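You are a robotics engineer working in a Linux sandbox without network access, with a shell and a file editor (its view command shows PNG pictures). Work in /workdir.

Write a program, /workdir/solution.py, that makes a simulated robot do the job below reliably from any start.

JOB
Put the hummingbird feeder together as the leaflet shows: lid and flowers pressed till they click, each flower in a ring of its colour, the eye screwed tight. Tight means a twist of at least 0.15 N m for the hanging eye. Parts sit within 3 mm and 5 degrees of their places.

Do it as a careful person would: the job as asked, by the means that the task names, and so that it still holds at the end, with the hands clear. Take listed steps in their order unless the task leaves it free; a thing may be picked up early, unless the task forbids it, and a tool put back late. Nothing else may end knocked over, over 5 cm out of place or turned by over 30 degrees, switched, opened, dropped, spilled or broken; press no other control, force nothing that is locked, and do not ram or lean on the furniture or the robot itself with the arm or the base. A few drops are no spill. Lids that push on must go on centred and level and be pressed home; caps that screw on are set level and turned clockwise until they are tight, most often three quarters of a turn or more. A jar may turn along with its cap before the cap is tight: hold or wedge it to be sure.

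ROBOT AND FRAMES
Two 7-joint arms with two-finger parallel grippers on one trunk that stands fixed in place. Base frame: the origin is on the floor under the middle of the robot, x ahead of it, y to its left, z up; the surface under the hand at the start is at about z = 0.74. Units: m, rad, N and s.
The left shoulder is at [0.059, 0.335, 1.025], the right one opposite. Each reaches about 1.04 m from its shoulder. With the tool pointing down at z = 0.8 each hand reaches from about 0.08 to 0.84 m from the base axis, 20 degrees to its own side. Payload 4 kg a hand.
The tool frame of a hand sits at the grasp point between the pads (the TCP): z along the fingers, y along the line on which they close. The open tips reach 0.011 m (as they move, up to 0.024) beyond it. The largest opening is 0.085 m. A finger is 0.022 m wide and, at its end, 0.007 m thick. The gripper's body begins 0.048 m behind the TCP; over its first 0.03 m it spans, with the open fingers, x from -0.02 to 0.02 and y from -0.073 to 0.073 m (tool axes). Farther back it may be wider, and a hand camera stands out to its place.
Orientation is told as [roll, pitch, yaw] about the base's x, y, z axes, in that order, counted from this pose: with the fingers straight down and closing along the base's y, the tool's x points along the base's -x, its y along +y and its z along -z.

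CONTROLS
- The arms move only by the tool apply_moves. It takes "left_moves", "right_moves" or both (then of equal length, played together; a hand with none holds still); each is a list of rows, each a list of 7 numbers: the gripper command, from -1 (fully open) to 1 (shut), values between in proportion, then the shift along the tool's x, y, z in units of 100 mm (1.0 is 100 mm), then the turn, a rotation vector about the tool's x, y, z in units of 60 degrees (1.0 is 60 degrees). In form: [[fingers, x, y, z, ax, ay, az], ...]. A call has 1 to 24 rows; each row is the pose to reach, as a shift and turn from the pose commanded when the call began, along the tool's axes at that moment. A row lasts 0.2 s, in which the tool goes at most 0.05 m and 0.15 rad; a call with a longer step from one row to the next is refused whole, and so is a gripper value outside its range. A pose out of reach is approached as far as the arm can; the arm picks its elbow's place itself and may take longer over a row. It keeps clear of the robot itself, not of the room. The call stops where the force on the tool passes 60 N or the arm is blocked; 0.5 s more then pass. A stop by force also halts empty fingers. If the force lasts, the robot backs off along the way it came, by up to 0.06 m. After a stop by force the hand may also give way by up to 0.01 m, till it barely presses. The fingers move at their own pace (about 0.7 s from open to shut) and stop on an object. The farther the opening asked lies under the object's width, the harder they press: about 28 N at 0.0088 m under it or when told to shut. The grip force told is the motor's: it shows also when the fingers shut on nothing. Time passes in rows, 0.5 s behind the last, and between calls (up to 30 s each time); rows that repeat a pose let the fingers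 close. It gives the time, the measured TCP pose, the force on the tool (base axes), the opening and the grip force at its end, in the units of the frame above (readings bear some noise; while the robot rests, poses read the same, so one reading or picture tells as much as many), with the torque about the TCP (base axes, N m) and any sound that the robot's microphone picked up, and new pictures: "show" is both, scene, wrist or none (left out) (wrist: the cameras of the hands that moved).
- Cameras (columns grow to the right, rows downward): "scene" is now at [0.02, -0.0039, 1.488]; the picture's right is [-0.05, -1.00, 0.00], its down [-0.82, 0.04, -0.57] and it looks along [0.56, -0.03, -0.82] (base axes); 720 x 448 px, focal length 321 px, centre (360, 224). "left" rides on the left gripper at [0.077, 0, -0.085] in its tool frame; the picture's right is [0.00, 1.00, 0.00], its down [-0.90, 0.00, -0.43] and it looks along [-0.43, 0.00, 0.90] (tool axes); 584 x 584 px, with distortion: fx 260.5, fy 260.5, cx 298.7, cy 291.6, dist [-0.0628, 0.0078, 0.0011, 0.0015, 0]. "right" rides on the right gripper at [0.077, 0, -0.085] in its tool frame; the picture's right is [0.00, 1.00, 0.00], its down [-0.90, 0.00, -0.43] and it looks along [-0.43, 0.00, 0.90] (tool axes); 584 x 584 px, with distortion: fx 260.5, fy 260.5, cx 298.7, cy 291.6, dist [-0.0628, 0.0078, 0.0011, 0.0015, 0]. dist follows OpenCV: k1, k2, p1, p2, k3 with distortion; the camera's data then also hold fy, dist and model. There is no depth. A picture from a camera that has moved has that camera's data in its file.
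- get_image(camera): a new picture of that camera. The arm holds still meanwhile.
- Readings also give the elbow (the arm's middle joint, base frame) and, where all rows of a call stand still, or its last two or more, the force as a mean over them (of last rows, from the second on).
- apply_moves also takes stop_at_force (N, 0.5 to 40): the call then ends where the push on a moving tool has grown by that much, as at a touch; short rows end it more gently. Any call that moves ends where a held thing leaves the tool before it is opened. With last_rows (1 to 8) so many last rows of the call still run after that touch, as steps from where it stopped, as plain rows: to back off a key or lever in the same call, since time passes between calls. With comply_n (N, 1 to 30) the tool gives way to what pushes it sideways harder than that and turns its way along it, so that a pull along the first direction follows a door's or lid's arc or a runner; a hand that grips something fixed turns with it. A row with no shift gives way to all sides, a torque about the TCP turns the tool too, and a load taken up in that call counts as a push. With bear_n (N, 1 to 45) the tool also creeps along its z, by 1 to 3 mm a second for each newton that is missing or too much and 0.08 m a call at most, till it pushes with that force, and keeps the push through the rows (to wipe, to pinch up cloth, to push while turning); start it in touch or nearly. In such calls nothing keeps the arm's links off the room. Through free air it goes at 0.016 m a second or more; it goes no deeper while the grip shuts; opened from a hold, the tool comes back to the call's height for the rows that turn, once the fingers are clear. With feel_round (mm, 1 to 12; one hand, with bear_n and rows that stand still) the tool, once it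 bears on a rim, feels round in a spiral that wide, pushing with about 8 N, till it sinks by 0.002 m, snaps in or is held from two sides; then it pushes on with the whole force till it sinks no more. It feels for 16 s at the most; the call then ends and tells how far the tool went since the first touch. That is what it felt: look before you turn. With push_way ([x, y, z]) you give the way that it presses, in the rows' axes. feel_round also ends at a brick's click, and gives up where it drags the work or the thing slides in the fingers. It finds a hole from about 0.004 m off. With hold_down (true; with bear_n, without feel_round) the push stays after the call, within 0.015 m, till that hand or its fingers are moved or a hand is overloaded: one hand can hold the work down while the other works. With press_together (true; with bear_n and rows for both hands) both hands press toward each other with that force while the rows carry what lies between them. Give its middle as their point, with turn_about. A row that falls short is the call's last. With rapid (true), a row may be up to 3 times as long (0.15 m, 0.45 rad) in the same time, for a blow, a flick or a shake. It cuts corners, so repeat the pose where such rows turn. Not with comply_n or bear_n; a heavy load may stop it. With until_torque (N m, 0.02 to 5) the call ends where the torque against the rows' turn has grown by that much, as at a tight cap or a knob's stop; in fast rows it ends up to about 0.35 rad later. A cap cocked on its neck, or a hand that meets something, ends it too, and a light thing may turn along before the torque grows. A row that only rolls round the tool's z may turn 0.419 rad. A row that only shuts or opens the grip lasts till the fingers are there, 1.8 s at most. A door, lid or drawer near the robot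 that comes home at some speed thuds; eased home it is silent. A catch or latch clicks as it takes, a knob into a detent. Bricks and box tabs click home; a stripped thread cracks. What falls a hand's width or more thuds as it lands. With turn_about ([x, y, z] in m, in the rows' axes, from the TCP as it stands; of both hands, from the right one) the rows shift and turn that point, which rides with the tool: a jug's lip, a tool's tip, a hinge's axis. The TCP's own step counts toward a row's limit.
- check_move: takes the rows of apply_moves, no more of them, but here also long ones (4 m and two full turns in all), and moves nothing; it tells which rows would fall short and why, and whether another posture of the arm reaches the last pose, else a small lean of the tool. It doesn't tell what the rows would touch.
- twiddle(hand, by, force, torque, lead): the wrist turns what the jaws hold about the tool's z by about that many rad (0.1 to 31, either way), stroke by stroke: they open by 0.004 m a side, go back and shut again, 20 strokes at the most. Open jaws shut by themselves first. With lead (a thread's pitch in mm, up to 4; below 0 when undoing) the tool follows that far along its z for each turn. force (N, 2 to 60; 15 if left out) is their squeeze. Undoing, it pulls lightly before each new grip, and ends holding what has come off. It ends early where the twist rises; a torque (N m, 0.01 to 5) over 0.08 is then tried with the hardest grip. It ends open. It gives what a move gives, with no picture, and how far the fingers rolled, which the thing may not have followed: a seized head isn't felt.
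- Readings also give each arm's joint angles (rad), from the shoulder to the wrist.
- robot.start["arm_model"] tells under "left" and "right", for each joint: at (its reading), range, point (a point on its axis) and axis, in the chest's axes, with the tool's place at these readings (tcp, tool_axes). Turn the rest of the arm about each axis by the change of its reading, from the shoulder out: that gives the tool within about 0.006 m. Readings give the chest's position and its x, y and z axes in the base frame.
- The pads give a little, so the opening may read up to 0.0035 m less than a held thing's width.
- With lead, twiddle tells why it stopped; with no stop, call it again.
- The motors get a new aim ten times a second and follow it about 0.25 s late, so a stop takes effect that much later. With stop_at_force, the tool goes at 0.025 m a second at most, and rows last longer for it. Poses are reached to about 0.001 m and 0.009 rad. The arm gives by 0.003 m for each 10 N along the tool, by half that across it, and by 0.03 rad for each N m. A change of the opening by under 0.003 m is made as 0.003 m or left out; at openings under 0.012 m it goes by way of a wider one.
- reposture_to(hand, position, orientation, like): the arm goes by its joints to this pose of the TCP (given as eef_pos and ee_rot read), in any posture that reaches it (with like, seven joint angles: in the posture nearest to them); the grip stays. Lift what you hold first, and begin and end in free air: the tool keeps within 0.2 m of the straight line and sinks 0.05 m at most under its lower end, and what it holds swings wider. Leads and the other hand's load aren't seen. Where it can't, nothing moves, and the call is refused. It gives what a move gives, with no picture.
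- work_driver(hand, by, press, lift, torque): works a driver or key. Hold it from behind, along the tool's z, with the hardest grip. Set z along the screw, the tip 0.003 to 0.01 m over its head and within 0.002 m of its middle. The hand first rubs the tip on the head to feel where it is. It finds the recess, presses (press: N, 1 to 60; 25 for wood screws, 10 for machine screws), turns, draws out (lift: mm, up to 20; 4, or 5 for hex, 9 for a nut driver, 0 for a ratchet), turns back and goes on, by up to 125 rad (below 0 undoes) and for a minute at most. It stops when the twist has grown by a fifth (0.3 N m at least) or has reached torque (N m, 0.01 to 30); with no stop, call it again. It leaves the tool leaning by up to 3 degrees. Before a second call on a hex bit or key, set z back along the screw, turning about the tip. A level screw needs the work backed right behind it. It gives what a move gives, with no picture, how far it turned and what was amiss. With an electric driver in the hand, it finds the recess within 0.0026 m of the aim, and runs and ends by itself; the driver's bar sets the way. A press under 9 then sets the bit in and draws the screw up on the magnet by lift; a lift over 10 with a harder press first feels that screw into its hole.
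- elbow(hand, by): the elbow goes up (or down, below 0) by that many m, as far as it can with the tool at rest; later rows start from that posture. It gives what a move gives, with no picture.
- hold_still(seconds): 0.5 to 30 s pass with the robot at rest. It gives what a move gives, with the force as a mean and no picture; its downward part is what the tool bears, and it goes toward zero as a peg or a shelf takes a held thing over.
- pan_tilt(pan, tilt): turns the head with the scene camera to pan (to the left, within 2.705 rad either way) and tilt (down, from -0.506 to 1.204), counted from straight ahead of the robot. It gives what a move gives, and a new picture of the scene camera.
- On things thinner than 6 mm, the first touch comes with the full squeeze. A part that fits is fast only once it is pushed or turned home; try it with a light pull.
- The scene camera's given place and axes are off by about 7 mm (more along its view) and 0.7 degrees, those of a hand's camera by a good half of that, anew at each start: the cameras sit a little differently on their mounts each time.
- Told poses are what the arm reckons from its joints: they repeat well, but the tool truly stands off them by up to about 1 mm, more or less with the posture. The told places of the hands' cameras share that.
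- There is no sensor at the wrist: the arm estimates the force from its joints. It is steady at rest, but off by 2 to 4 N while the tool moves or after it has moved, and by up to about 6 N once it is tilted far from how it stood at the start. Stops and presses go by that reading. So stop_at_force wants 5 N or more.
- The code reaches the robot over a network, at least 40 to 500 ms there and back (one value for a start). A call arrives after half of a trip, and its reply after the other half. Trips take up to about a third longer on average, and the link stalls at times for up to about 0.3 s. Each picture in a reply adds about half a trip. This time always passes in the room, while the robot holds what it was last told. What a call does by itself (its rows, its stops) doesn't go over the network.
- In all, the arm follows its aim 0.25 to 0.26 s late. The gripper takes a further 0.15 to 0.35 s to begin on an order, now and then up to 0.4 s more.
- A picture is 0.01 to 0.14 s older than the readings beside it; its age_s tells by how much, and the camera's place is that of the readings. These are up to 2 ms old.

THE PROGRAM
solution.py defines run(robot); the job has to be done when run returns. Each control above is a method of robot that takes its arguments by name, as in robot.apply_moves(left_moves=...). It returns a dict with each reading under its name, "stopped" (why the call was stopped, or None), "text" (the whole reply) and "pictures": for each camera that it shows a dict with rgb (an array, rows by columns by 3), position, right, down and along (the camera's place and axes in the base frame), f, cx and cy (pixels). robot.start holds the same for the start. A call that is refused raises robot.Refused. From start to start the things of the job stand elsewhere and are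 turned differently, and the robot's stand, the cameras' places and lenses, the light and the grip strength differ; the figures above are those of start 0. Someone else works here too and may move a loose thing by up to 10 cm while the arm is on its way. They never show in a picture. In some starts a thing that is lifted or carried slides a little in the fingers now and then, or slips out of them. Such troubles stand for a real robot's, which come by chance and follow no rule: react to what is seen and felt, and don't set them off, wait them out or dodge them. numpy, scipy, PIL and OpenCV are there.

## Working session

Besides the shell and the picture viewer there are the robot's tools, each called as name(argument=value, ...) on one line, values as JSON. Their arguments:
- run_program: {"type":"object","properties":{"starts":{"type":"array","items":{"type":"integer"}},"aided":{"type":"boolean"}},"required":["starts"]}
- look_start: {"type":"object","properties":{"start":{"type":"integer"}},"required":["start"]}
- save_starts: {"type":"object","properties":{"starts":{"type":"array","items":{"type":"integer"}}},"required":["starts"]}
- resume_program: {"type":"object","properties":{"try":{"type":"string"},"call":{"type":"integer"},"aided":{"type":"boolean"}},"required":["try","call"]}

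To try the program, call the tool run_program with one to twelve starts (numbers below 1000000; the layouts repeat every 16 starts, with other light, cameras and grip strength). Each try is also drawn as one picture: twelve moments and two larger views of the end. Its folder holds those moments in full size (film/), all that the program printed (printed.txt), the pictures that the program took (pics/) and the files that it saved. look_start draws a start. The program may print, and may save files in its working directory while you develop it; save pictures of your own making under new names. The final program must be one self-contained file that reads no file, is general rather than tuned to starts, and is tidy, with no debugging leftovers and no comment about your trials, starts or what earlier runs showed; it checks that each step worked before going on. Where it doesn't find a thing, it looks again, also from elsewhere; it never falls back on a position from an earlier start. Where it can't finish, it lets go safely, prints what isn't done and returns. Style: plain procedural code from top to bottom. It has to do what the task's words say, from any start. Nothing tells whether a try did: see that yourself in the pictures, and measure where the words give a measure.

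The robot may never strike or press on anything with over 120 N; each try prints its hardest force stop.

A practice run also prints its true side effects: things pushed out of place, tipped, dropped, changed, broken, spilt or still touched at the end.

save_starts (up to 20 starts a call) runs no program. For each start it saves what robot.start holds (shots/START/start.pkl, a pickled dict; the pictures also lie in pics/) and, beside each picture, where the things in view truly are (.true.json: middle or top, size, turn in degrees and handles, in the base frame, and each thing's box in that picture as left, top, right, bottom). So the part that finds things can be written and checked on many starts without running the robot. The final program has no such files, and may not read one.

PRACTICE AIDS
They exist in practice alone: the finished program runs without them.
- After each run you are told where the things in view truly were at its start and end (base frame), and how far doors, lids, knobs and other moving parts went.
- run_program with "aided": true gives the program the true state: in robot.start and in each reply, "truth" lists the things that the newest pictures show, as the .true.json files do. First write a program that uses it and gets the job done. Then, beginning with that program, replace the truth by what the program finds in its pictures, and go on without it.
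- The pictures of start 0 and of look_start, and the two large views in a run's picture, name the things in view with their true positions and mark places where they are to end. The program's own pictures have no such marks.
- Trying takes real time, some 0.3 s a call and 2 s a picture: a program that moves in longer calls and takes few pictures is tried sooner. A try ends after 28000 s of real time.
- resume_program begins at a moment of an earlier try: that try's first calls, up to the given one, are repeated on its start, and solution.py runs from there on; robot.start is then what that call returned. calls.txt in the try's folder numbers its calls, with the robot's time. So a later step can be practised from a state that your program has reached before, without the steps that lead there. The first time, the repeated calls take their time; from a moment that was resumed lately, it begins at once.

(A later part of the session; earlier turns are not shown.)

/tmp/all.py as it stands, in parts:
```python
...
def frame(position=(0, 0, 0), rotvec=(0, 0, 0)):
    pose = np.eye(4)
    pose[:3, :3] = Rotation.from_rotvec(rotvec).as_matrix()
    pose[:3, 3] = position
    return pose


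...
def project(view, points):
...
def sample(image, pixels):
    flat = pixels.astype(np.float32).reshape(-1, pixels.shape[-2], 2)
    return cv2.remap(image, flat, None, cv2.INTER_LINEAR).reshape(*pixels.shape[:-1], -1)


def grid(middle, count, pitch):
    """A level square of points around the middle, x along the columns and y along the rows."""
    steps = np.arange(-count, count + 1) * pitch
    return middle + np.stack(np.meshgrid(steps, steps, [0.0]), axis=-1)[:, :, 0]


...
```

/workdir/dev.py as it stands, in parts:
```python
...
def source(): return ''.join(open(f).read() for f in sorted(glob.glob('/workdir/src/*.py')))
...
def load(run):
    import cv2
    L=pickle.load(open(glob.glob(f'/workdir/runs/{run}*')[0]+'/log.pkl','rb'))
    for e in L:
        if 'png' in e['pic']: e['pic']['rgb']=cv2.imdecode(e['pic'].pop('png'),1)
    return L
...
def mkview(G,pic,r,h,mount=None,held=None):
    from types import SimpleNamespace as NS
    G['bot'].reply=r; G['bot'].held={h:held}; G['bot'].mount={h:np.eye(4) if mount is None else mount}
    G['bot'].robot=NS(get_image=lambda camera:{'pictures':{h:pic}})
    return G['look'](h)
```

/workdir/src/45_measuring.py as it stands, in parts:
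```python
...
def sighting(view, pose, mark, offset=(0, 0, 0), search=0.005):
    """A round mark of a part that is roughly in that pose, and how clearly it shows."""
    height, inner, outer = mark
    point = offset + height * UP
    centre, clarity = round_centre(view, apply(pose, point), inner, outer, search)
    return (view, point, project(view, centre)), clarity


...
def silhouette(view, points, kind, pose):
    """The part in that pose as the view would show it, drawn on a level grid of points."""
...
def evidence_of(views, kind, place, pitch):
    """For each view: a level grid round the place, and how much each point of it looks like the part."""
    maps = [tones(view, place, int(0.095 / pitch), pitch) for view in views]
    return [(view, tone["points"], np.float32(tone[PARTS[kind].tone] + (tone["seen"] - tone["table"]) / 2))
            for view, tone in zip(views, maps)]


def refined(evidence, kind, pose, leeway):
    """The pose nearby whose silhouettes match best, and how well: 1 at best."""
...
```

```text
     roll 0.70 stroke 12 [ 0.4418 -0.0187  0.8984] [0.4, -0.8, -1.8] [-0.07, -0.2, 0.46] 0.0125 True
  on feeder eye at [ 0.444 -0.02   0.871] tilt 0 turn 141 | err [ 0.5 -0.5 -1.7] true tilt 0 yaw 142.0 111111
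The eye is in place.
The feeder is complete.
FINAL [('dis', 0, 800, 0), ('per', 1, 782, 0, 0), ('spa', 1, 807, 0), ('moa', 1, 837, 0), ('lid', 0, 778, 0), ('yel', 50, 777, 0), ('yel', 50, 777, 0), ('yel', 50, 777, 0), ('whi', 50, 777, 0), ('whi', 50, 777, 0), ('whi', 50, 777, 0), ('eye', 0, 873, 0)]
cpu 57.066503293 clock 1427.0 calls 688

start 12: the program ran to its end; ended at 1566 s after 679 calls; force stops 0; side effects: none; picture: runs/033_start12/film.png
truly, at the start (base frame, m): feeder dish middle [0.53, 0.009, 0.8], turned 153.0 degrees; perch ring middle [0.44, -0.233, 0.746], turned -169.0 degrees; spacer tube middle [0.642, -0.228, 0.757], turned -126.0 degrees; ant moat middle [0.74, -0.328, 0.752], turned 0.0 degrees; red feeder lid middle [0.536, 0.263, 0.752], turned -147.0 degrees; yellow feeder flower middle [0.769, -0.08, 0.752], turned -89.0 degrees; white feeder flower middle [0.546, 0.421, 0.752], turned -9.0 degrees; yellow feeder flower middle [0.757, 0.368, 0.752], turned -161.0 degrees; white feeder flower middle [0.684, -0.002, 0.752], turned 169.0 degrees; yellow feeder flower middle [0.716, -0.064, 0.752], turned 99.0 degrees; white feeder flower middle [0.782, 0.003, 0.752], turned -120.0 degrees; hanging eye middle [0.657, -0.32, 0.749], turned 107.0 degrees; flower rack middle [0.71, 0.22, 0.748], turned -90.0 degrees; lamp crown middle [0.5, -0.475, 0.776], turned -90.0 degrees
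truly, at the end (base frame, m): perch ring middle [0.536, 0.011, 0.782], turned -50.0 degrees; ant moat middle [0.535, 0.011, 0.837], turned 9.0 degrees; red feeder lid middle [0.535, 0.011, 0.778], turned -50.0 degrees; yellow feeder flower middle [0.567, -0.028, 0.777], turned 40.0 degrees; white feeder flower middle [0.585, 0.019, 0.777], turned 2.0 degrees; yellow feeder flower middle [0.553, 0.058, 0.777], turned 75.0 degrees; white feeder flower middle [0.518, -0.036, 0.777], turned -88.0 degrees; yellow feeder flower middle [0.486, 0.002, 0.777], turned 109.0 degrees; white feeder flower middle [0.503, 0.049, 0.777], turned -155.0 degrees; hanging eye middle [0.535, 0.011, 0.873], turned 113.0 degrees; lamp crown middle [0.5, -0.475, 0.776], turned -90.0 degrees
ow 7 (right hand): FORCE 
  lower above 0.1
  on feeder moat at [0.533 0.01  0.838] tilt 0 turn 0 | err [-1.1  0.   1.3] true tilt 0 yaw 13.0 111111
The moat is in place.
== #534 t=1204 eye
     match eye 0.885 tilt 108 z 0.7400
  examine True eye at [ 0.658 -0.321  0.75 ] tilt 108 turn 107 | err [ 1.3 -1.3  1. ] true tilt 108 yaw 107.0
  pick right b-163 l-17
  again eye at [ 0.659 -0.32   0.75 ] tilt 108 turn 107 | err [ 1.5 -0.1  1. ] true tilt 108 yaw 107.0
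  width 0.0259
  held eye at [0.456 0.012 0.895] tilt 0 turn 178 | err [ 0.1  0.1 -0.1] true tilt 0 yaw 178.0 moved [ 0. -0.  0.]
  aim left b-1 l0 lid at [0.532 0.01  0.778] tilt 0 turn -47 | err [-1.5  0.6  0. ] true tilt 0 yaw -47.0
    #577 1308.3 apply l p [0.5333, 0.0096, 0.9083] F [1.5, 0.1, 0.1] w 0.0059 42.7 {'stop_at_force': 7} stopped in row 4 (left hand): FORCE 
    #578 1309.9 apply l p [0.5319, 0.01, 0.9045] F [-0.8, -0.1, -0.2] w 0.0059 42.1 {'stop_at_force': 7} stopped in row 4 (left hand): FORCE 
  lower above -0.1
    #583 1323.4 apply r p [0.5151, -0.05, 0.8135] F [-0.9, -1.8, 3.4] w 0.0 33.6 {'stop_at_force': 7} stopped in row 6 (right hand): FORCE 
    #651 1500.1 apply l p [0.5332, 0.0105, 0.8977] F [1.5, 1.6, -1.0] w 0.0059 42.5 {'until_torque': 0.35} stopped in row 21 (left hand): the torque grew by the amount asked 
     roll 3.14 stroke 11 [0.5332 0.0105 0.8977] [1.5, 1.6, -1.0] [0.07, 0.08, 0.1] 0.0059 True
     roll 0.70 stroke 11 [0.533  0.0107 0.8978] [0.9, 2.1, -1.6] [0.08, 0.16, 0.1] 0.0111 False
    #660 1521.0 apply l p [0.5332, 0.0106, 0.8978] F [-0.3, 1.9, -0.8] w 0.0059 43.1 {'until_torque': 0.35} stopped in row 7 (left hand): the torque grew by the amount asked 
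     roll 3.14 stroke 12 [0.5332 0.0106 0.8978] [-0.3, 1.9, -0.8] [0.15, -0.04, -0.24] 0.0059 True
    #662 1525.1 apply l p [0.5344, 0.0106, 0.8985] F [3.2, -1.6, -1.5] w 0.01 17.2 {'until_torque': 0.35} stopped in row 8 (left hand): the torque grew by the amount asked 
     roll 0.70 stroke 12 [0.5344 0.0106 0.8985] [3.2, -1.6, -1.5] [0.11, 0.05, 0.31] 0.01 True
  on feeder eye at [0.534 0.011 0.872] tilt 0 turn 111 | err [-1.1 -0.2 -1.4] true tilt 0 yaw 113.0 111111
The eye is in place.
The feeder is complete.
FINAL [('dis', 0, 800, 0), ('per', 1, 782, 0, 0), ('spa', 0, 807, 0), ('moa', 0, 837, 0), ('lid', 0, 778, 0), ('yel', 50, 777, 0), ('yel', 50, 777, 0), ('yel', 50, 777, 0), ('whi', 51, 777, 0), ('whi', 50, 777, 0), ('whi', 50, 777, 0), ('eye', 0, 873, 0)]
cpu 54.552030633 clock 1565.6 calls 679

start 13: the program ran to its end; ended at 1592 s after 750 calls; force stops 0; side effects: none; picture: runs/033_start13/film.png
truly, at the start (base frame, m): feeder dish middle [0.451, -0.046, 0.8], turned -91.0 degrees; perch ring middle [0.444, -0.285, 0.746], turned 75.0 degrees; spacer tube middle [0.663, 0.064, 0.757], turned 21.0 degrees; ant moat middle [0.669, -0.059, 0.752], turned 28.0 degrees; red feeder lid middle [0.539, 0.276, 0.752], turned -5.0 degrees; yellow feeder flower middle [0.736, 0.3, 0.752], turned -164.0 degrees; white feeder flower middle [0.757, 0.056, 0.752], turned 85.0 degrees; yellow feeder flower middle [0.601, 0.122, 0.752], turned 151.0 degrees; white feeder flower middle [0.572, -0.06, 0.752], turned -33.0 degrees; yellow feeder flower middle [0.608, 0.027, 0.752], turned -33.0 degrees; white feeder flower middle [0.787, 0.147, 0.752], turned 17.0 degrees; hanging eye middle [0.702, -0.284, 0.749], turned -90.0 degrees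; flower rack middle [0.71, 0.17, 0.748], turned -90.0 degrees; thumb nut middle [0.6, -0.5, 0.747], turned -90.0 degrees; lamp crown middle [0.5, -0.525, 0.776], turned -90.0 degrees
truly, at the end (base frame, m): feeder dish middle [0.456, -0.048, 0.8], turned -93.0 degrees; perch ring middle [0.456, -0.049, 0.782], turned -47.0 degrees; spacer tube middle [0.663, 0.064, 0.757], turned 21.0 degrees; ant moat middle [0.669, -0.059, 0.752], turned 28.0 degrees; red feeder lid middle [0.456, -0.048, 0.778], turned -47.0 degrees; yellow feeder flower middle [0.49, -0.085, 0.777], turned 146.0 degrees; white feeder flower middle [0.441, -0.096, 0.777], turned 173.0 degrees; yellow feeder flower middle [0.407, -0.06, 0.777], turned 149.0 degrees; white feeder flower middle [0.421, -0.012, 0.777], turned -49.0 degrees; yellow feeder flower middle [0.47, 0.0, 0.777], turned -155.0 degrees; white feeder flower middle [0.504, -0.037, 0.777], turned -119.0 degrees; hanging eye middle [0.702, -0.284, 0.749], turned -90.0 degrees; lamp crown middle [0.5, -0.525, 0.776], turned -90.0 degrees
120 l38
  again perch at [0.401 0.16  0.747] tilt 0 turn 60 | err [ 1.  -1.5  1. ] true tilt 0 yaw -90.0
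  width 0.0388
  held perch at [0.432 0.054 0.899] tilt 0 turn 103 | err [ 1.1 -1.7  1.5] true tilt 0 yaw -47.0 moved [ 0.9 -0.6  0. ]
  aim left b-76 l38 lid at [ 0.457 -0.05   0.778] tilt 0 turn -47 | err [ 1.2 -1.9  0. ] true tilt 0 yaw -47.0
    #465 942.9 apply l p [0.4535, -0.0402, 0.8036] F [2.8, 1.1, 1.7] w 0.0388 36.2 {'stop_at_force': 7} stopped in row 7 (left hand): FORCE 
  lower above 0.0
  on feeder perch at [ 0.455 -0.049  0.784] tilt 0 turn 103 | err [-0.8 -0.5  1.7] true tilt 0 yaw -47.0 111111
The perch is in place.
== #475 t=964 spacer
     match spacer 0.671 tilt 0 z 0.7404
  examine False spacer at [0.667 0.06  0.758] tilt 0 turn 0 | err [ 3.6 -4.   0.5] true tilt 0 yaw 21.0
     match spacer 0.502 tilt 90 z 0.7400
  examine False spacer at [ 0.495 -0.438  0.758] tilt 0 turn 0 | err [-167.7 -502.3    0.5] true tilt 0 yaw 21.0
  survey {'wide': False} [('eye', 0.7, -0.28), ('moat', 0.67, -0.06), ('spacer', 0.67, 0.06)]
  survey {'wide': True} [('eye', 0.7, -0.29), ('moat', 0.67, -0.06), ('spacer', 0.67, 0.07)]
Trouble: no spacer is to be seen.
== #547 t=1129 spacer
  survey  [('eye', 0.7, -0.28), ('moat', 0.67, -0.06), ('spacer', 0.67, 0.06)]
  on feeder False 111111
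     match spacer 0.664 tilt 0 z 0.7403
  examine False spacer at [0.666 0.06  0.758] tilt 0 turn 0 | err [ 3.  -4.1  0.5] true tilt 0 yaw 21.0
  survey {'wide': False} [('eye', 0.7, -0.29), ('moat', 0.67, -0.06), ('spacer', 0.67, 0.06)]
  survey {'wide': True} [('eye', 0.7, -0.29), ('moat', 0.67, -0.06), ('spacer', 0.67, 0.07)]
Trouble: no spacer is to be seen.
== #647 t=1356 spacer
  survey  [('eye', 0.7, -0.28), ('moat', 0.67, -0.06), ('spacer', 0.66, 0.06)]
  on feeder False 111111
     match spacer 0.686 tilt 0 z 0.7412
  examine False spacer at [0.663 0.062 0.758] tilt 0 turn 0 | err [ 0.4 -1.8  0.5] true tilt 0 yaw 21.0
  survey {'wide': False} [('eye', 0.7, -0.28), ('moat', 0.67, -0.06), ('spacer', 0.67, 0.06)]
  survey {'wide': True} [('eye', 0.7, -0.28), ('moat', 0.67, -0.06), ('spacer', 0.67, 0.07)]
Trouble: no spacer is to be seen.
Not done: spacer, moat, eye.
FINAL [('dis', 0, 800, 0), ('per', 1, 782, 0, 0), ('spa', 235, 757, 0), ('moa', 213, 752, 0), ('lid', 0, 778, 0), ('yel', 50, 777, 0), ('yel', 50, 777, 0), ('yel', 50, 777, 0), ('whi', 50, 777, 0), ('whi', 50, 777, 0), ('whi', 49, 777, 0), ('eye', 341, 749, 108)]
cpu 67.460116133 clock 1592.4 calls 749

start 14: the program ran to its end; ended at 1490 s after 669 calls; force stops 0; side effects: none; picture: runs/033_start14/film.png
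truly, at the start (base frame, m): feeder dish middle [0.5, -0.058, 0.8], turned 172.0 degrees; perch ring middle [0.413, -0.276, 0.746], turned 92.0 degrees; spacer tube middle [0.796, -0.014, 0.757], turned -31.0 degrees; ant moat middle [0.62, -0.24, 0.752], turned -38.0 degrees; red feeder lid middle [0.466, 0.252, 0.752], turned -92.0 degrees; yellow feeder flower middle [0.65, 0.376, 0.752], turned 89.0 degrees; white feeder flower middle [0.708, 0.301, 0.752], turned -33.0 degrees; yellow feeder flower middle [0.58, 0.332, 0.752], turned -179.0 degrees; white feeder flower middle [0.587, 0.057, 0.752], turned 56.0 degrees; yellow feeder flower middle [0.692, -0.057, 0.752], turned 178.0 degrees; white feeder flower middle [0.69, 0.036, 0.752], turned -67.0 degrees; hanging eye middle [0.636, -0.06, 0.749], turned -178.0 degrees; lamp crown middle [0.5, -0.525, 0.776], turned -90.0 degrees; thumb nut middle [0.6, -0.5, 0.747], turned -90.0 degrees; flower rack middle [0.71, 0.17, 0.748], turned -90.0 degrees; thumb nut middle [0.6, -0.57, 0.747], turned -90.0 degrees
truly, at the end (base frame, m): feeder dish middle [0.502, -0.058, 0.8], turned 172.0 degrees; perch ring middle [0.502, -0.059, 0.782], turned 119.0 degrees; spacer tube middle [0.796, -0.014, 0.757], turned -31.0 degrees; ant moat middle [0.62, -0.24, 0.752], turned -38.0 degrees; red feeder lid middle [0.502, -0.058, 0.778], turned -2.0 degrees; yellow feeder flower middle [0.551, -0.059, 0.777], turned -92.0 degrees; white feeder flower middle [0.452, -0.056, 0.777], turned -35.0 degrees; yellow feeder flower middle [0.475, -0.1, 0.777], turned 104.0 degrees; white feeder flower middle [0.525, -0.102, 0.777], turned 127.0 degrees; yellow feeder flower middle [0.478, -0.014, 0.777], turned 131.0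 degrees; white feeder flower middle [0.528, -0.015, 0.777], turned 174.0 degrees; hanging eye middle [0.636, -0.06, 0.749], turned -178.0 degrees; lamp crown middle [0.5, -0.525, 0.776], turned -90.0 degrees
CE 
  lower above 0.8
    #506 1102.9 apply l p [0.4445, -0.0565, 0.805] F [-2.0, 0.4, 0.8] w 0.026 24.5 {'stop_at_force': 18} stopped in row 4 (left hand): FORCE {'heard': 'snap'}
    #507 1104.5 apply l p [0.4455, -0.0574, 0.8049] F [-1.5, 0.7, -0.6] w 0.026 25.5 {'stop_at_force': 18} stopped in row 4 (left hand): FORCE 
  on feeder white flower at [ 0.45  -0.057  0.777] tilt 0 turn 0 | err [-1.1 -0.7 -0. ] true tilt 0 yaw -35.0 111111
The white flower is in place.
== #517 t=1127 perch
  examine True perch at [ 0.412 -0.276  0.747] tilt 0 turn 2 | err [-0.9 -0.2  1. ] true tilt 0 yaw 92.0
  pick left b-57 l38
  again perch at [ 0.413 -0.275  0.747] tilt 0 turn 2 | err [0.1 1.  1. ] true tilt 0 yaw 92.0
  width 0.0388
  held perch at [ 0.411 -0.002  0.9  ] tilt 0 turn 28 | err [0.2 0.2 1.4] true tilt 0 yaw 118.0 moved [0.9 0.2 0. ]
  aim left b-31 l38 lid at [ 0.502 -0.058  0.778] tilt 0 turn -2 | err [0.8 0.3 0. ] true tilt 0 yaw -2.0
    #545 1184.4 apply l p [0.493, -0.0533, 0.8035] F [-0.8, -0.6, -0.6] w 0.0388 25.0 {'stop_at_force': 7} stopped in row 7 (left hand): FORCE 
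  lower above 0.2
  on feeder perch at [ 0.5   -0.059  0.785] tilt 0 turn 29 | err [-1.7 -0.2  3.3] true tilt 0 yaw 119.0 111111
The perch is in place.
== #555 t=1206 spacer
     match spacer 0.827 tilt 0 z 0.7405
  examine True spacer at [ 0.796 -0.014  0.758] tilt 0 turn 0 | err [-0.2 -0.5  0.5] true tilt 0 yaw -31.0
  pick right b0 l38
Trouble: the spacer is no longer where it was.
== #573 t=1254 spacer
  survey  [('eye', 0.63, -0.07), ('moat', 0.62, -0.24), ('spacer', 0.79, -0.01)]
  on feeder False 111111
     match spacer 0.823 tilt 0 z 0.7405
  examine True spacer at [ 0.796 -0.014  0.758] tilt 0 turn 0 | err [-0.2 -0.3  0.5] true tilt 0 yaw -31.0
  pick right b0 l38
Trouble: the spacer is no longer where it was.
== #619 t=1367 spacer
  survey  [('eye', 0.63, -0.07), ('moat', 0.62, -0.24), ('spacer', 0.79, -0.01)]
  on feeder False 111111
     match spacer 0.848 tilt 0 z 0.7412
  examine True spacer at [ 0.796 -0.014  0.758] tilt 0 turn 0 | err [-0.5 -0.4  0.5] true tilt 0 yaw -31.0
  pick right b0 l38
Trouble: the spacer is no longer where it was.
Not done: spacer, moat, eye.
FINAL [('dis', 0, 800, 0), ('per', 1, 782, 0, 1), ('spa', 297, 757, 0), ('moa', 217, 752, 0), ('lid', 0, 778, 0), ('yel', 49, 777, 0), ('yel', 50, 777, 0), ('yel', 50, 777, 0), ('whi', 50, 777, 0), ('whi', 50, 777, 0), ('whi', 50, 777, 0), ('eye', 134, 749, 108)]
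cpu 69.156374622 clock 1489.9 calls 668

start 15: the program ran to its end; ended at 1588 s after 779 calls; force stops 0; side effects: none; picture: runs/033_start15/film.png
truly, at the start (base frame, m): feeder dish middle [0.431, 0.113, 0.8], turned -175.0 degrees; perch ring middle [0.513, -0.174, 0.746], turned 138.0 degrees; spacer tube middle [0.674, 0.087, 0.757], turned -165.0 degrees; ant moat middle [0.733, -0.068, 0.752], turned 84.0 degrees; red feeder lid middle [0.51, 0.353, 0.752], turned -171.0 degrees; yellow feeder flower middle [0.625, 0.21, 0.752], turned 136.0 degrees; white feeder flower middle [0.748, 0.079, 0.752], turned 63.0 degrees; yellow feeder flower middle [0.574, 0.089, 0.752], turned 62.0 degrees; white feeder flower middle [0.728, 0.131, 0.752], turned 72.0 degrees; yellow feeder flower middle [0.595, 0.023, 0.752], turned -1.0 degrees; white feeder flower middle [0.801, -0.037, 0.752], turned -81.0 degrees; hanging eye middle [0.699, -0.146, 0.749], turned -71.0 degrees; flower rack middle [0.71, 0.27, 0.748], turned -90.0 degrees; lamp crown middle [0.5, -0.425, 0.776], turned -90.0 degrees; thumb nut middle [0.6, -0.4, 0.747], turned -90.0 degrees; thumb nut middle [0.6, -0.47, 0.747], turned -90.0 degrees
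truly, at the end (base frame, m): feeder dish middle [0.438, 0.117, 0.8], turned -174.0 degrees; perch ring middle [0.439, 0.117, 0.782], turned 2.0 degrees; ant moat middle [0.438, 0.117, 0.837], turned 55.0 degrees; red feeder lid middle [0.438, 0.117, 0.778], turned 2.0 degrees; yellow feeder flower middle [0.412, 0.159, 0.777], turned 78.0 degrees; white feeder flower middle [0.388, 0.115, 0.777], turned 79.0 degrees; yellow feeder flower middle [0.414, 0.073, 0.777], turned 102.0 degrees; white feeder flower middle [0.462, 0.161, 0.777], turned 43.0 degrees; yellow feeder flower middle [0.488, 0.118, 0.777], turned 0.0 degrees; white feeder flower middle [0.464, 0.074, 0.777], turned 26.0 degrees; hanging eye middle [0.438, 0.117, 0.873], turned 140.0 degrees; lamp crown middle [0.5, -0.425, 0.776], turned -90.0 degrees; lamp tank middle [0.55, -0.62, 0.831], turned -90.0 degrees
urn 0 | err [-0.  -0.7  0. ] true tilt 0 yaw 84.0
  pick right b29 l20
  again moat at [ 0.733 -0.069  0.752] tilt 0 turn 0 | err [-0.1 -1.1  0. ] true tilt 0 yaw 84.0
  width 0.0552
  held moat at [0.372 0.115 0.902] tilt 0 turn -30 | err [ 0.1 -0.3 -0.2] true tilt 0 yaw 55.0 moved [-0.1 -0.6  0. ]
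  aim right b0 l20 lid at [0.438 0.115 0.778] tilt 0 turn 1 | err [-0.2 -0.   0. ] true tilt 0 yaw 0.0
    #631 1277.4 apply r p [0.4342, 0.1153, 0.8553] F [1.1, 0.5, 1.7] w 0.0552 22.7 {'stop_at_force': 7} stopped in row 10 (right hand): FORCE 
  lower above -0.1
  on feeder moat at [0.439 0.116 0.837] tilt 0 turn 0 | err [0.6 1.  0.5] true tilt 0 yaw 54.0 111111
The moat is in place.
== #641 t=1301 eye
     match eye 0.885 tilt 108 z 0.7400
  examine True eye at [ 0.701 -0.146  0.75 ] tilt 108 turn -71 | err [ 2.  -0.3  1. ] true tilt 108 yaw -71.0
  pick right b19 l17
  again eye at [ 0.701 -0.146  0.75 ] tilt 108 turn -71 | err [ 2.5 -0.   1. ] true tilt 108 yaw -71.0
  width 0.026
  held eye at [0.361 0.115 0.895] tilt 0 turn -179 | err [ 0.3  0.  -1.2] true tilt 1 yaw -179.0 moved [0. 0. 0.]
  aim left b0 l0 lid at [0.439 0.116 0.778] tilt 0 turn 1 | err [0.6 1.4 0. ] true tilt 0 yaw 0.0
    #684 1379.6 apply l p [0.4382, 0.1157, 0.9041] F [-1.9, -1.8, 1.4] w 0.0059 21.9 {'stop_at_force': 7} stopped in row 5 (left hand): FORCE 
  lower above -0.5
    #689 1392.9 apply r p [0.4711, 0.062, 0.8127] F [0.3, -4.0, 1.8] w 0.0 13.4 {'stop_at_force': 7} stopped in row 7 (right hand): FORCE 
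    #760 1546.2 apply l p [0.4375, 0.1164, 0.8974] F [-0.8, 1.3, 1.6] w 0.0056 22.2 {'until_torque': 0.35} stopped in row 5 (left hand): the torque grew by the amount asked 
     roll 3.14 stroke 12 [0.4375 0.1164 0.8974] [-0.8, 1.3, 1.6] [-0.14, -0.02, -0.18] 0.0056 True
    #762 1551.0 apply l p [0.439, 0.1162, 0.8975] F [0.0, 0.2, 0.9] w 0.0109 15.0 {'until_torque': 0.35} stopped in row 11 (left hand): the torque grew by the amount asked 
     roll 0.70 stroke 12 [0.439  0.1162 0.8975] [0.0, 0.2, 0.9] [-0.04, -0.32, 0.05] 0.0109 True
  on feeder eye at [0.439 0.118 0.872] tilt 0 turn 141 | err [ 0.9  0.6 -1.2] true tilt 0 yaw 140.0 111111
The eye is in place.
The feeder is complete.
FINAL [('dis', 0, 800, 0), ('per', 1, 782, 0, 0), ('spa', 0, 807, 0), ('moa', 0, 837, 0), ('lid', 0, 778, 0), ('yel', 49, 777, 0), ('yel', 50, 777, 0), ('yel', 50, 777, 0), ('whi', 50, 777, 0), ('whi', 50, 777, 0), ('whi', 50, 777, 0), ('eye', 0, 873, 0)]
cpu 67.711754263 clock 1587.9 calls 779
```

```bash
cd /workdir; cat > t_spacer_data.py <<'E'
import sys
exec(open('dev.py').read()); exec(source())
G=globals()
def tr(e,name): return [t for t in e['truth'] or [] if t['name']==name]
D=[]
for run in eval(sys.argv[1]):
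  L=load(run); got=set()
  for i,e in enumerate(L[:-1]):
    t=tr(e,'spacer tube')
    if not t: continue
    if e['tag']=='examine spacer' and L[i+1]['tag']==e['tag'] and L[i+1]['n']==e['n']+2 and 'E' not in got:
        v=[mkview(G,x['pic'],x['r'],x['h'],x['mount']) for x in (L[i+1],e)]
        if norm(v[0].pose[:2,3]-t[0]['centre'][:2])<0.03: D.append((run,'E',v,t[0])); got.add('E')
    if e['tag']=='again spacer' and 'A' not in got:
        D.append((run,'A',[mkview(G,e['pic'],e['r'],e['h'],e['mount'])],t[0])); got.add('A')
pickle.dump(D,open('/tmp/spacer.pkl','wb'))
E
python t_spacer_data.py "['032_start%d'%i for i in (2,5,6)]+['033_start%d'%i for i in (0,4,7,8,9,10,11,12,13,14,15)]"
cat > t_spacer2.py <<'E'
exec(open('dev.py').read()); exec(source())
D=pickle.load(open('/tmp/spacer.pkl','rb')); ims=[]
for run,k,v,t in D:
    pose=frame(np.append(t['centre'][:2],TABLE)); mid=pose[:3,3]+0.016*UP
    ev=evidence_of(v,'spacer',mid,0.0005)
    p,s=refined(ev,'spacer',pose,np.array([.003,.003,0,0,0,0]))
    print(run,k,'%.2f'%s,((p-pose)[:2,3]*1000).round(1),[round(float(sighting(x,pose,PARTS['spacer'].mark,search=0.008)[1]),2) for x in v])
    if run[-2:] in('13','14','t2','t0','12','t7'):
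      for x,(_,pts,sh) in zip(v,ev):
        im=sample(x.image,project(x,pts))[...,:3]; im=((290*np.exp(im)-10)/(1+np.exp(im)))[...,::-1]
        ims.append(np.hstack([im[130:250,130:250]]+[np.dstack([a[130:250,130:250]*255]*3) for a in (sh,silhouette(x,pts,'spacer',pose))]))
while len(ims)%3: ims.append(ims[0]*0)
cv2.imwrite('pics/a.png',np.vstack([np.hstack(ims[i:i+3]) for i in range(0,len(ims),3)]).clip(0,255).astype(np.uint8))
E
python t_spacer2.py
```

```text
032_start2 E 0.93 [-0.4  0. ] [0.98, 0.99]
032_start2 A 0.93 [-0.3  0.4] [0.98]
032_start5 E 0.83 [-1.6  0.3] [0.98, 0.98]
032_start5 A 0.97 [-0.5  1. ] [0.96]
032_start6 E 0.92 [ 0.7 -0.1] [0.97, 0.98]
032_start6 A 0.85 [-0.3 -0.8] [0.96]
033_start0 E 0.85 [-2.2  0. ] [0.98, 0.98]
033_start0 A 0.85 [-1.7 -0.2] [0.96]
033_start4 E 0.89 [-0.8 -0.5] [0.97, 0.97]
033_start4 A 0.95 [-0.1  0.2] [0.96]
033_start7 E 0.87 [-0.9  1.8] [0.97, 0.98]
033_start7 A 0.90 [-1.2  2.6] [0.96]
033_start8 E 0.86 [-0.9 -0.2] [0.97, 0.98]
033_start8 A 0.72 [-0.6 -0.1] [0.97]
033_start9 E 0.88 [-0.4  0.2] [0.98, 0.99]
033_start9 A 0.87 [-0.8  0.5] [0.97]
033_start10 E 0.77 [-0.7 -0.1] [0.99, 0.99]
033_start10 A 0.84 [-0.6 -0.4] [0.96]
033_start11 E 0.87 [ 0.  -0.7] [0.96, 0.98]
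033_start11 A 0.92 [-0.  -0.8] [0.94]
033_start12 E 0.92 [ 1.4 -0.5] [0.97, 0.98]
033_start12 A 0.96 [ 2.2 -0.1] [0.95]
033_start13 E 0.61 [ 0.7 -1. ] [0.98, 0.98]
033_start14 E 0.78 [-0.9 -0. ] [0.98, 0.98]
033_start14 A 0.34 [19.9  5.8] [0.97]
033_start15 E 0.83 [-1.8  1.4] [0.98, 0.99]
033_start15 A 0.79 [0.3 0.2] [0.96]
```

View /workdir/pics/a.png

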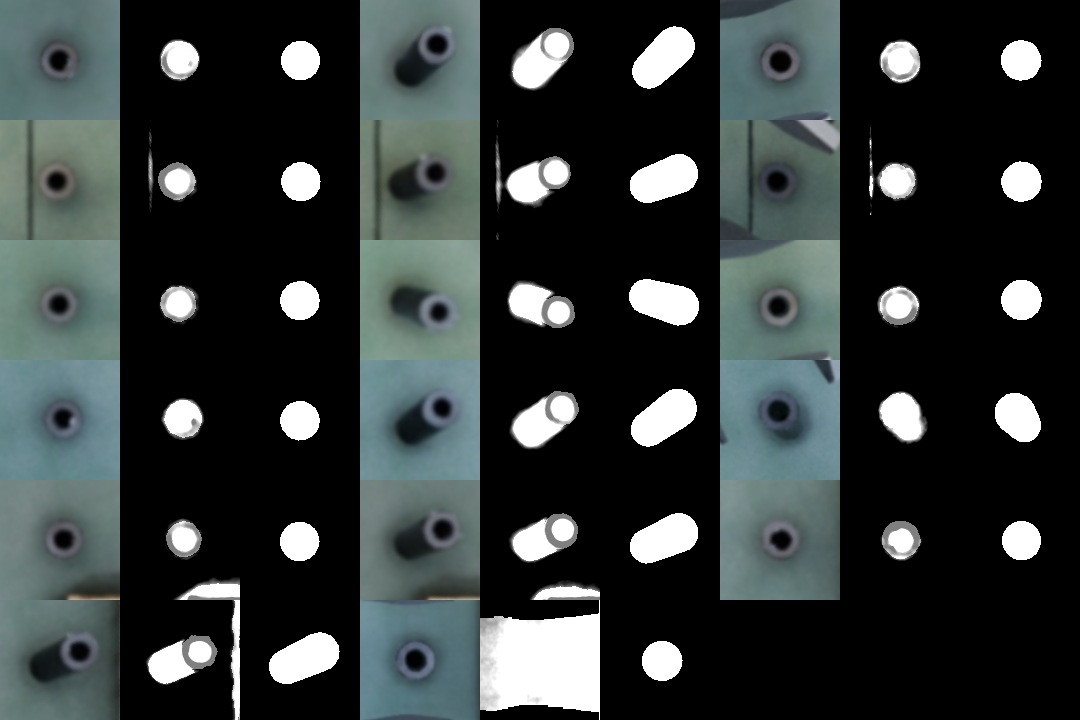

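```bash
cd /workdir && cat > t_table.py <<'E'
import sys
exec(open('dev.py').read()); exec(source())
G=globals(); R=[]; worst=[]
for run in eval(sys.argv[1]):
  for i,e in enumerate(load(run)):
    if e['tag'][:4] not in('surv','exam','agai'): continue
    v=mkview(G,e['pic'],e['r'],e['h'],e['mount'],e['held'])
    below = grid(np.append(v.pose[:2, 3], TABLE), 30, 0.008)
    s = sample(v.image, project(v, below)).reshape(-1, 4); b=below.reshape(-1,3)
    ok=(s[:,3]>0.9)&(s[:,0]<s[:,1]-0.05)
    ref=np.median(s[ok&(b[:,0]<0.8)&(b[:,0]>0.22)&(b[:,1]<0.5)],axis=0)[:3]
    old=np.median(s[ok],axis=0)[:3]
    t=s[s[:,3]>0.9]; g=t[:,1]-t[:,0]; t=t[g>np.percentile(g,90)*0.6]
    new=np.median(t,axis=0)[:3]
    t2=s[s[:,3]>0.9]; g=2*t2[:,1]-t2[:,0]-t2[:,2]; t2=t2[g>np.percentile(g,90)-0.2]
    new2=np.median(t2,axis=0)[:3]
    d=lambda a:(abs(a[1]-ref[1]),abs((a[0]-a[1])-(ref[0]-ref[1])))
    R.append((*d(old),*d(new),*d(new2),len(t),len(t2))); worst.append((d(old)[0],run,i,e['tag'],e['pic']['rgb'] if d(old)[0]>0.15 else None))
R=np.array(R); print(len(R)); print(np.percentile(R,[0,50,90,99,100],axis=0))
worst.sort(key=lambda w:-w[0]); print([(round(float(w[0]),2),*w[1:4]) for w in worst[:8]])
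cv2.imwrite('pics/a.png',np.hstack([w[4][::-1,::-1,::-1] for w in worst[:2]]))
E
python t_table.py "['032_start%d'%i for i in (2,5,6)]+['033_start%d'%i for i in (0,3,4,7,8,9,10,11,12,13,14,15)]"
python - <<'E'
import glob,re
T={};F={}
for f in sorted(glob.glob('/workdir/runs/03[123]_*/printed.txt')):
    best=0
    for l in open(f):
        m=re.match(r'\s+match (.*?) ([-\d.]+) tilt',l)
        if m: best=max(best,float(m[2]))
        m=re.match(r'\s+examine (True|False) (\w+).*err \[(.*?)\]',l)
        if m and best:
            err=max(abs(float(x)) for x in m[3].split()[:2]); (T if err<10 else F).setdefault(m[2],[]).append((round(best,2),m[1][0])); best=0
for k in T: print('true',k,sorted(T[k])[:8])
for k in F: print('false',k,sorted(F[k])[::-1][:10])
E
```

```text
968
[[   0.        0.        0.        0.        0.        0.      383.      449.    ]
 [   0.006     0.0022    0.0098    0.0045    0.009     0.0035 2033.     2175.    ]
 [   0.047     0.0138    0.0392    0.0189    0.0348    0.0135 2660.3    2773.    ]
 [   0.1982    0.0628    0.1763    0.0614    0.1255    0.0526 2942.33   3043.24  ]
 [   1.0058    0.3198    0.3226    0.169     0.3113    0.1609 3235.     3240.    ]]
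[(1.01, '033_start14', 100, 'again spacer'), (0.96, '033_start14', 122, 'again spacer'), (0.9, '033_start9', 108, 'again moat'), (0.9, '033_start8', 67, 'again white flower'), (0.84, '033_start14', 111, 'again spacer'), (0.5, '033_start12', 67, 'again white flower'), (0.29, '033_start3', 72, 'again white flower'), (0.23, '033_start13', 56, 'again white flower')]
true yellow [(0.9, 'T'), (0.93, 'T'), (0.96, 'T'), (0.96, 'T'), (0.96, 'T'), (0.96, 'T'), (0.97, 'T'), (0.97, 'T')]
true white [(0.78, 'F'), (0.84, 'T'), (0.92, 'T'), (0.92, 'T'), (0.92, 'T'), (0.94, 'T'), (0.95, 'T'), (0.96, 'T')]
true spacer [(0.66, 'F'), (0.67, 'F'), (0.69, 'F'), (0.82, 'T'), (0.83, 'T'), (0.84, 'T'), (0.85, 'T'), (0.85, 'T')]
true moat [(1.02, 'T'), (1.02, 'T'), (1.02, 'T'), (1.03, 'T'), (1.03, 'T'), (1.03, 'T'), (1.03, 'T'), (1.03, 'T')]
true eye [(0.87, 'T'), (0.88, 'T'), (0.89, 'T'), (0.89, 'T'), (0.89, 'T'), (0.89, 'T'), (0.89, 'T'), (0.89, 'T')]
false white [(0.75, 'F'), (0.72, 'F'), (0.7, 'F'), (0.68, 'F'), (0.68, 'F'), (0.68, 'F'), (0.67, 'F'), (0.67, 'F'), (0.67, 'F'), (0.67, 'F')]
false spacer [(0.6, 'F'), (0.52, 'F'), (0.5, 'F'), (0.4, 'F'), (0.39, 'F'), (0.21, 'F'), (0.2, 'F'), (0.17, 'F'), (0.16, 'F'), (0.09, 'F')]
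false yellow [(1.02, 'T'), (0.96, 'F'), (0.95, 'T'), (0.94, 'T'), (0.94, 'T'), (0.94, 'F'), (0.91, 'T'), (0.87, 'T'), (0.54, 'F'), (0.54, 'F')]
```

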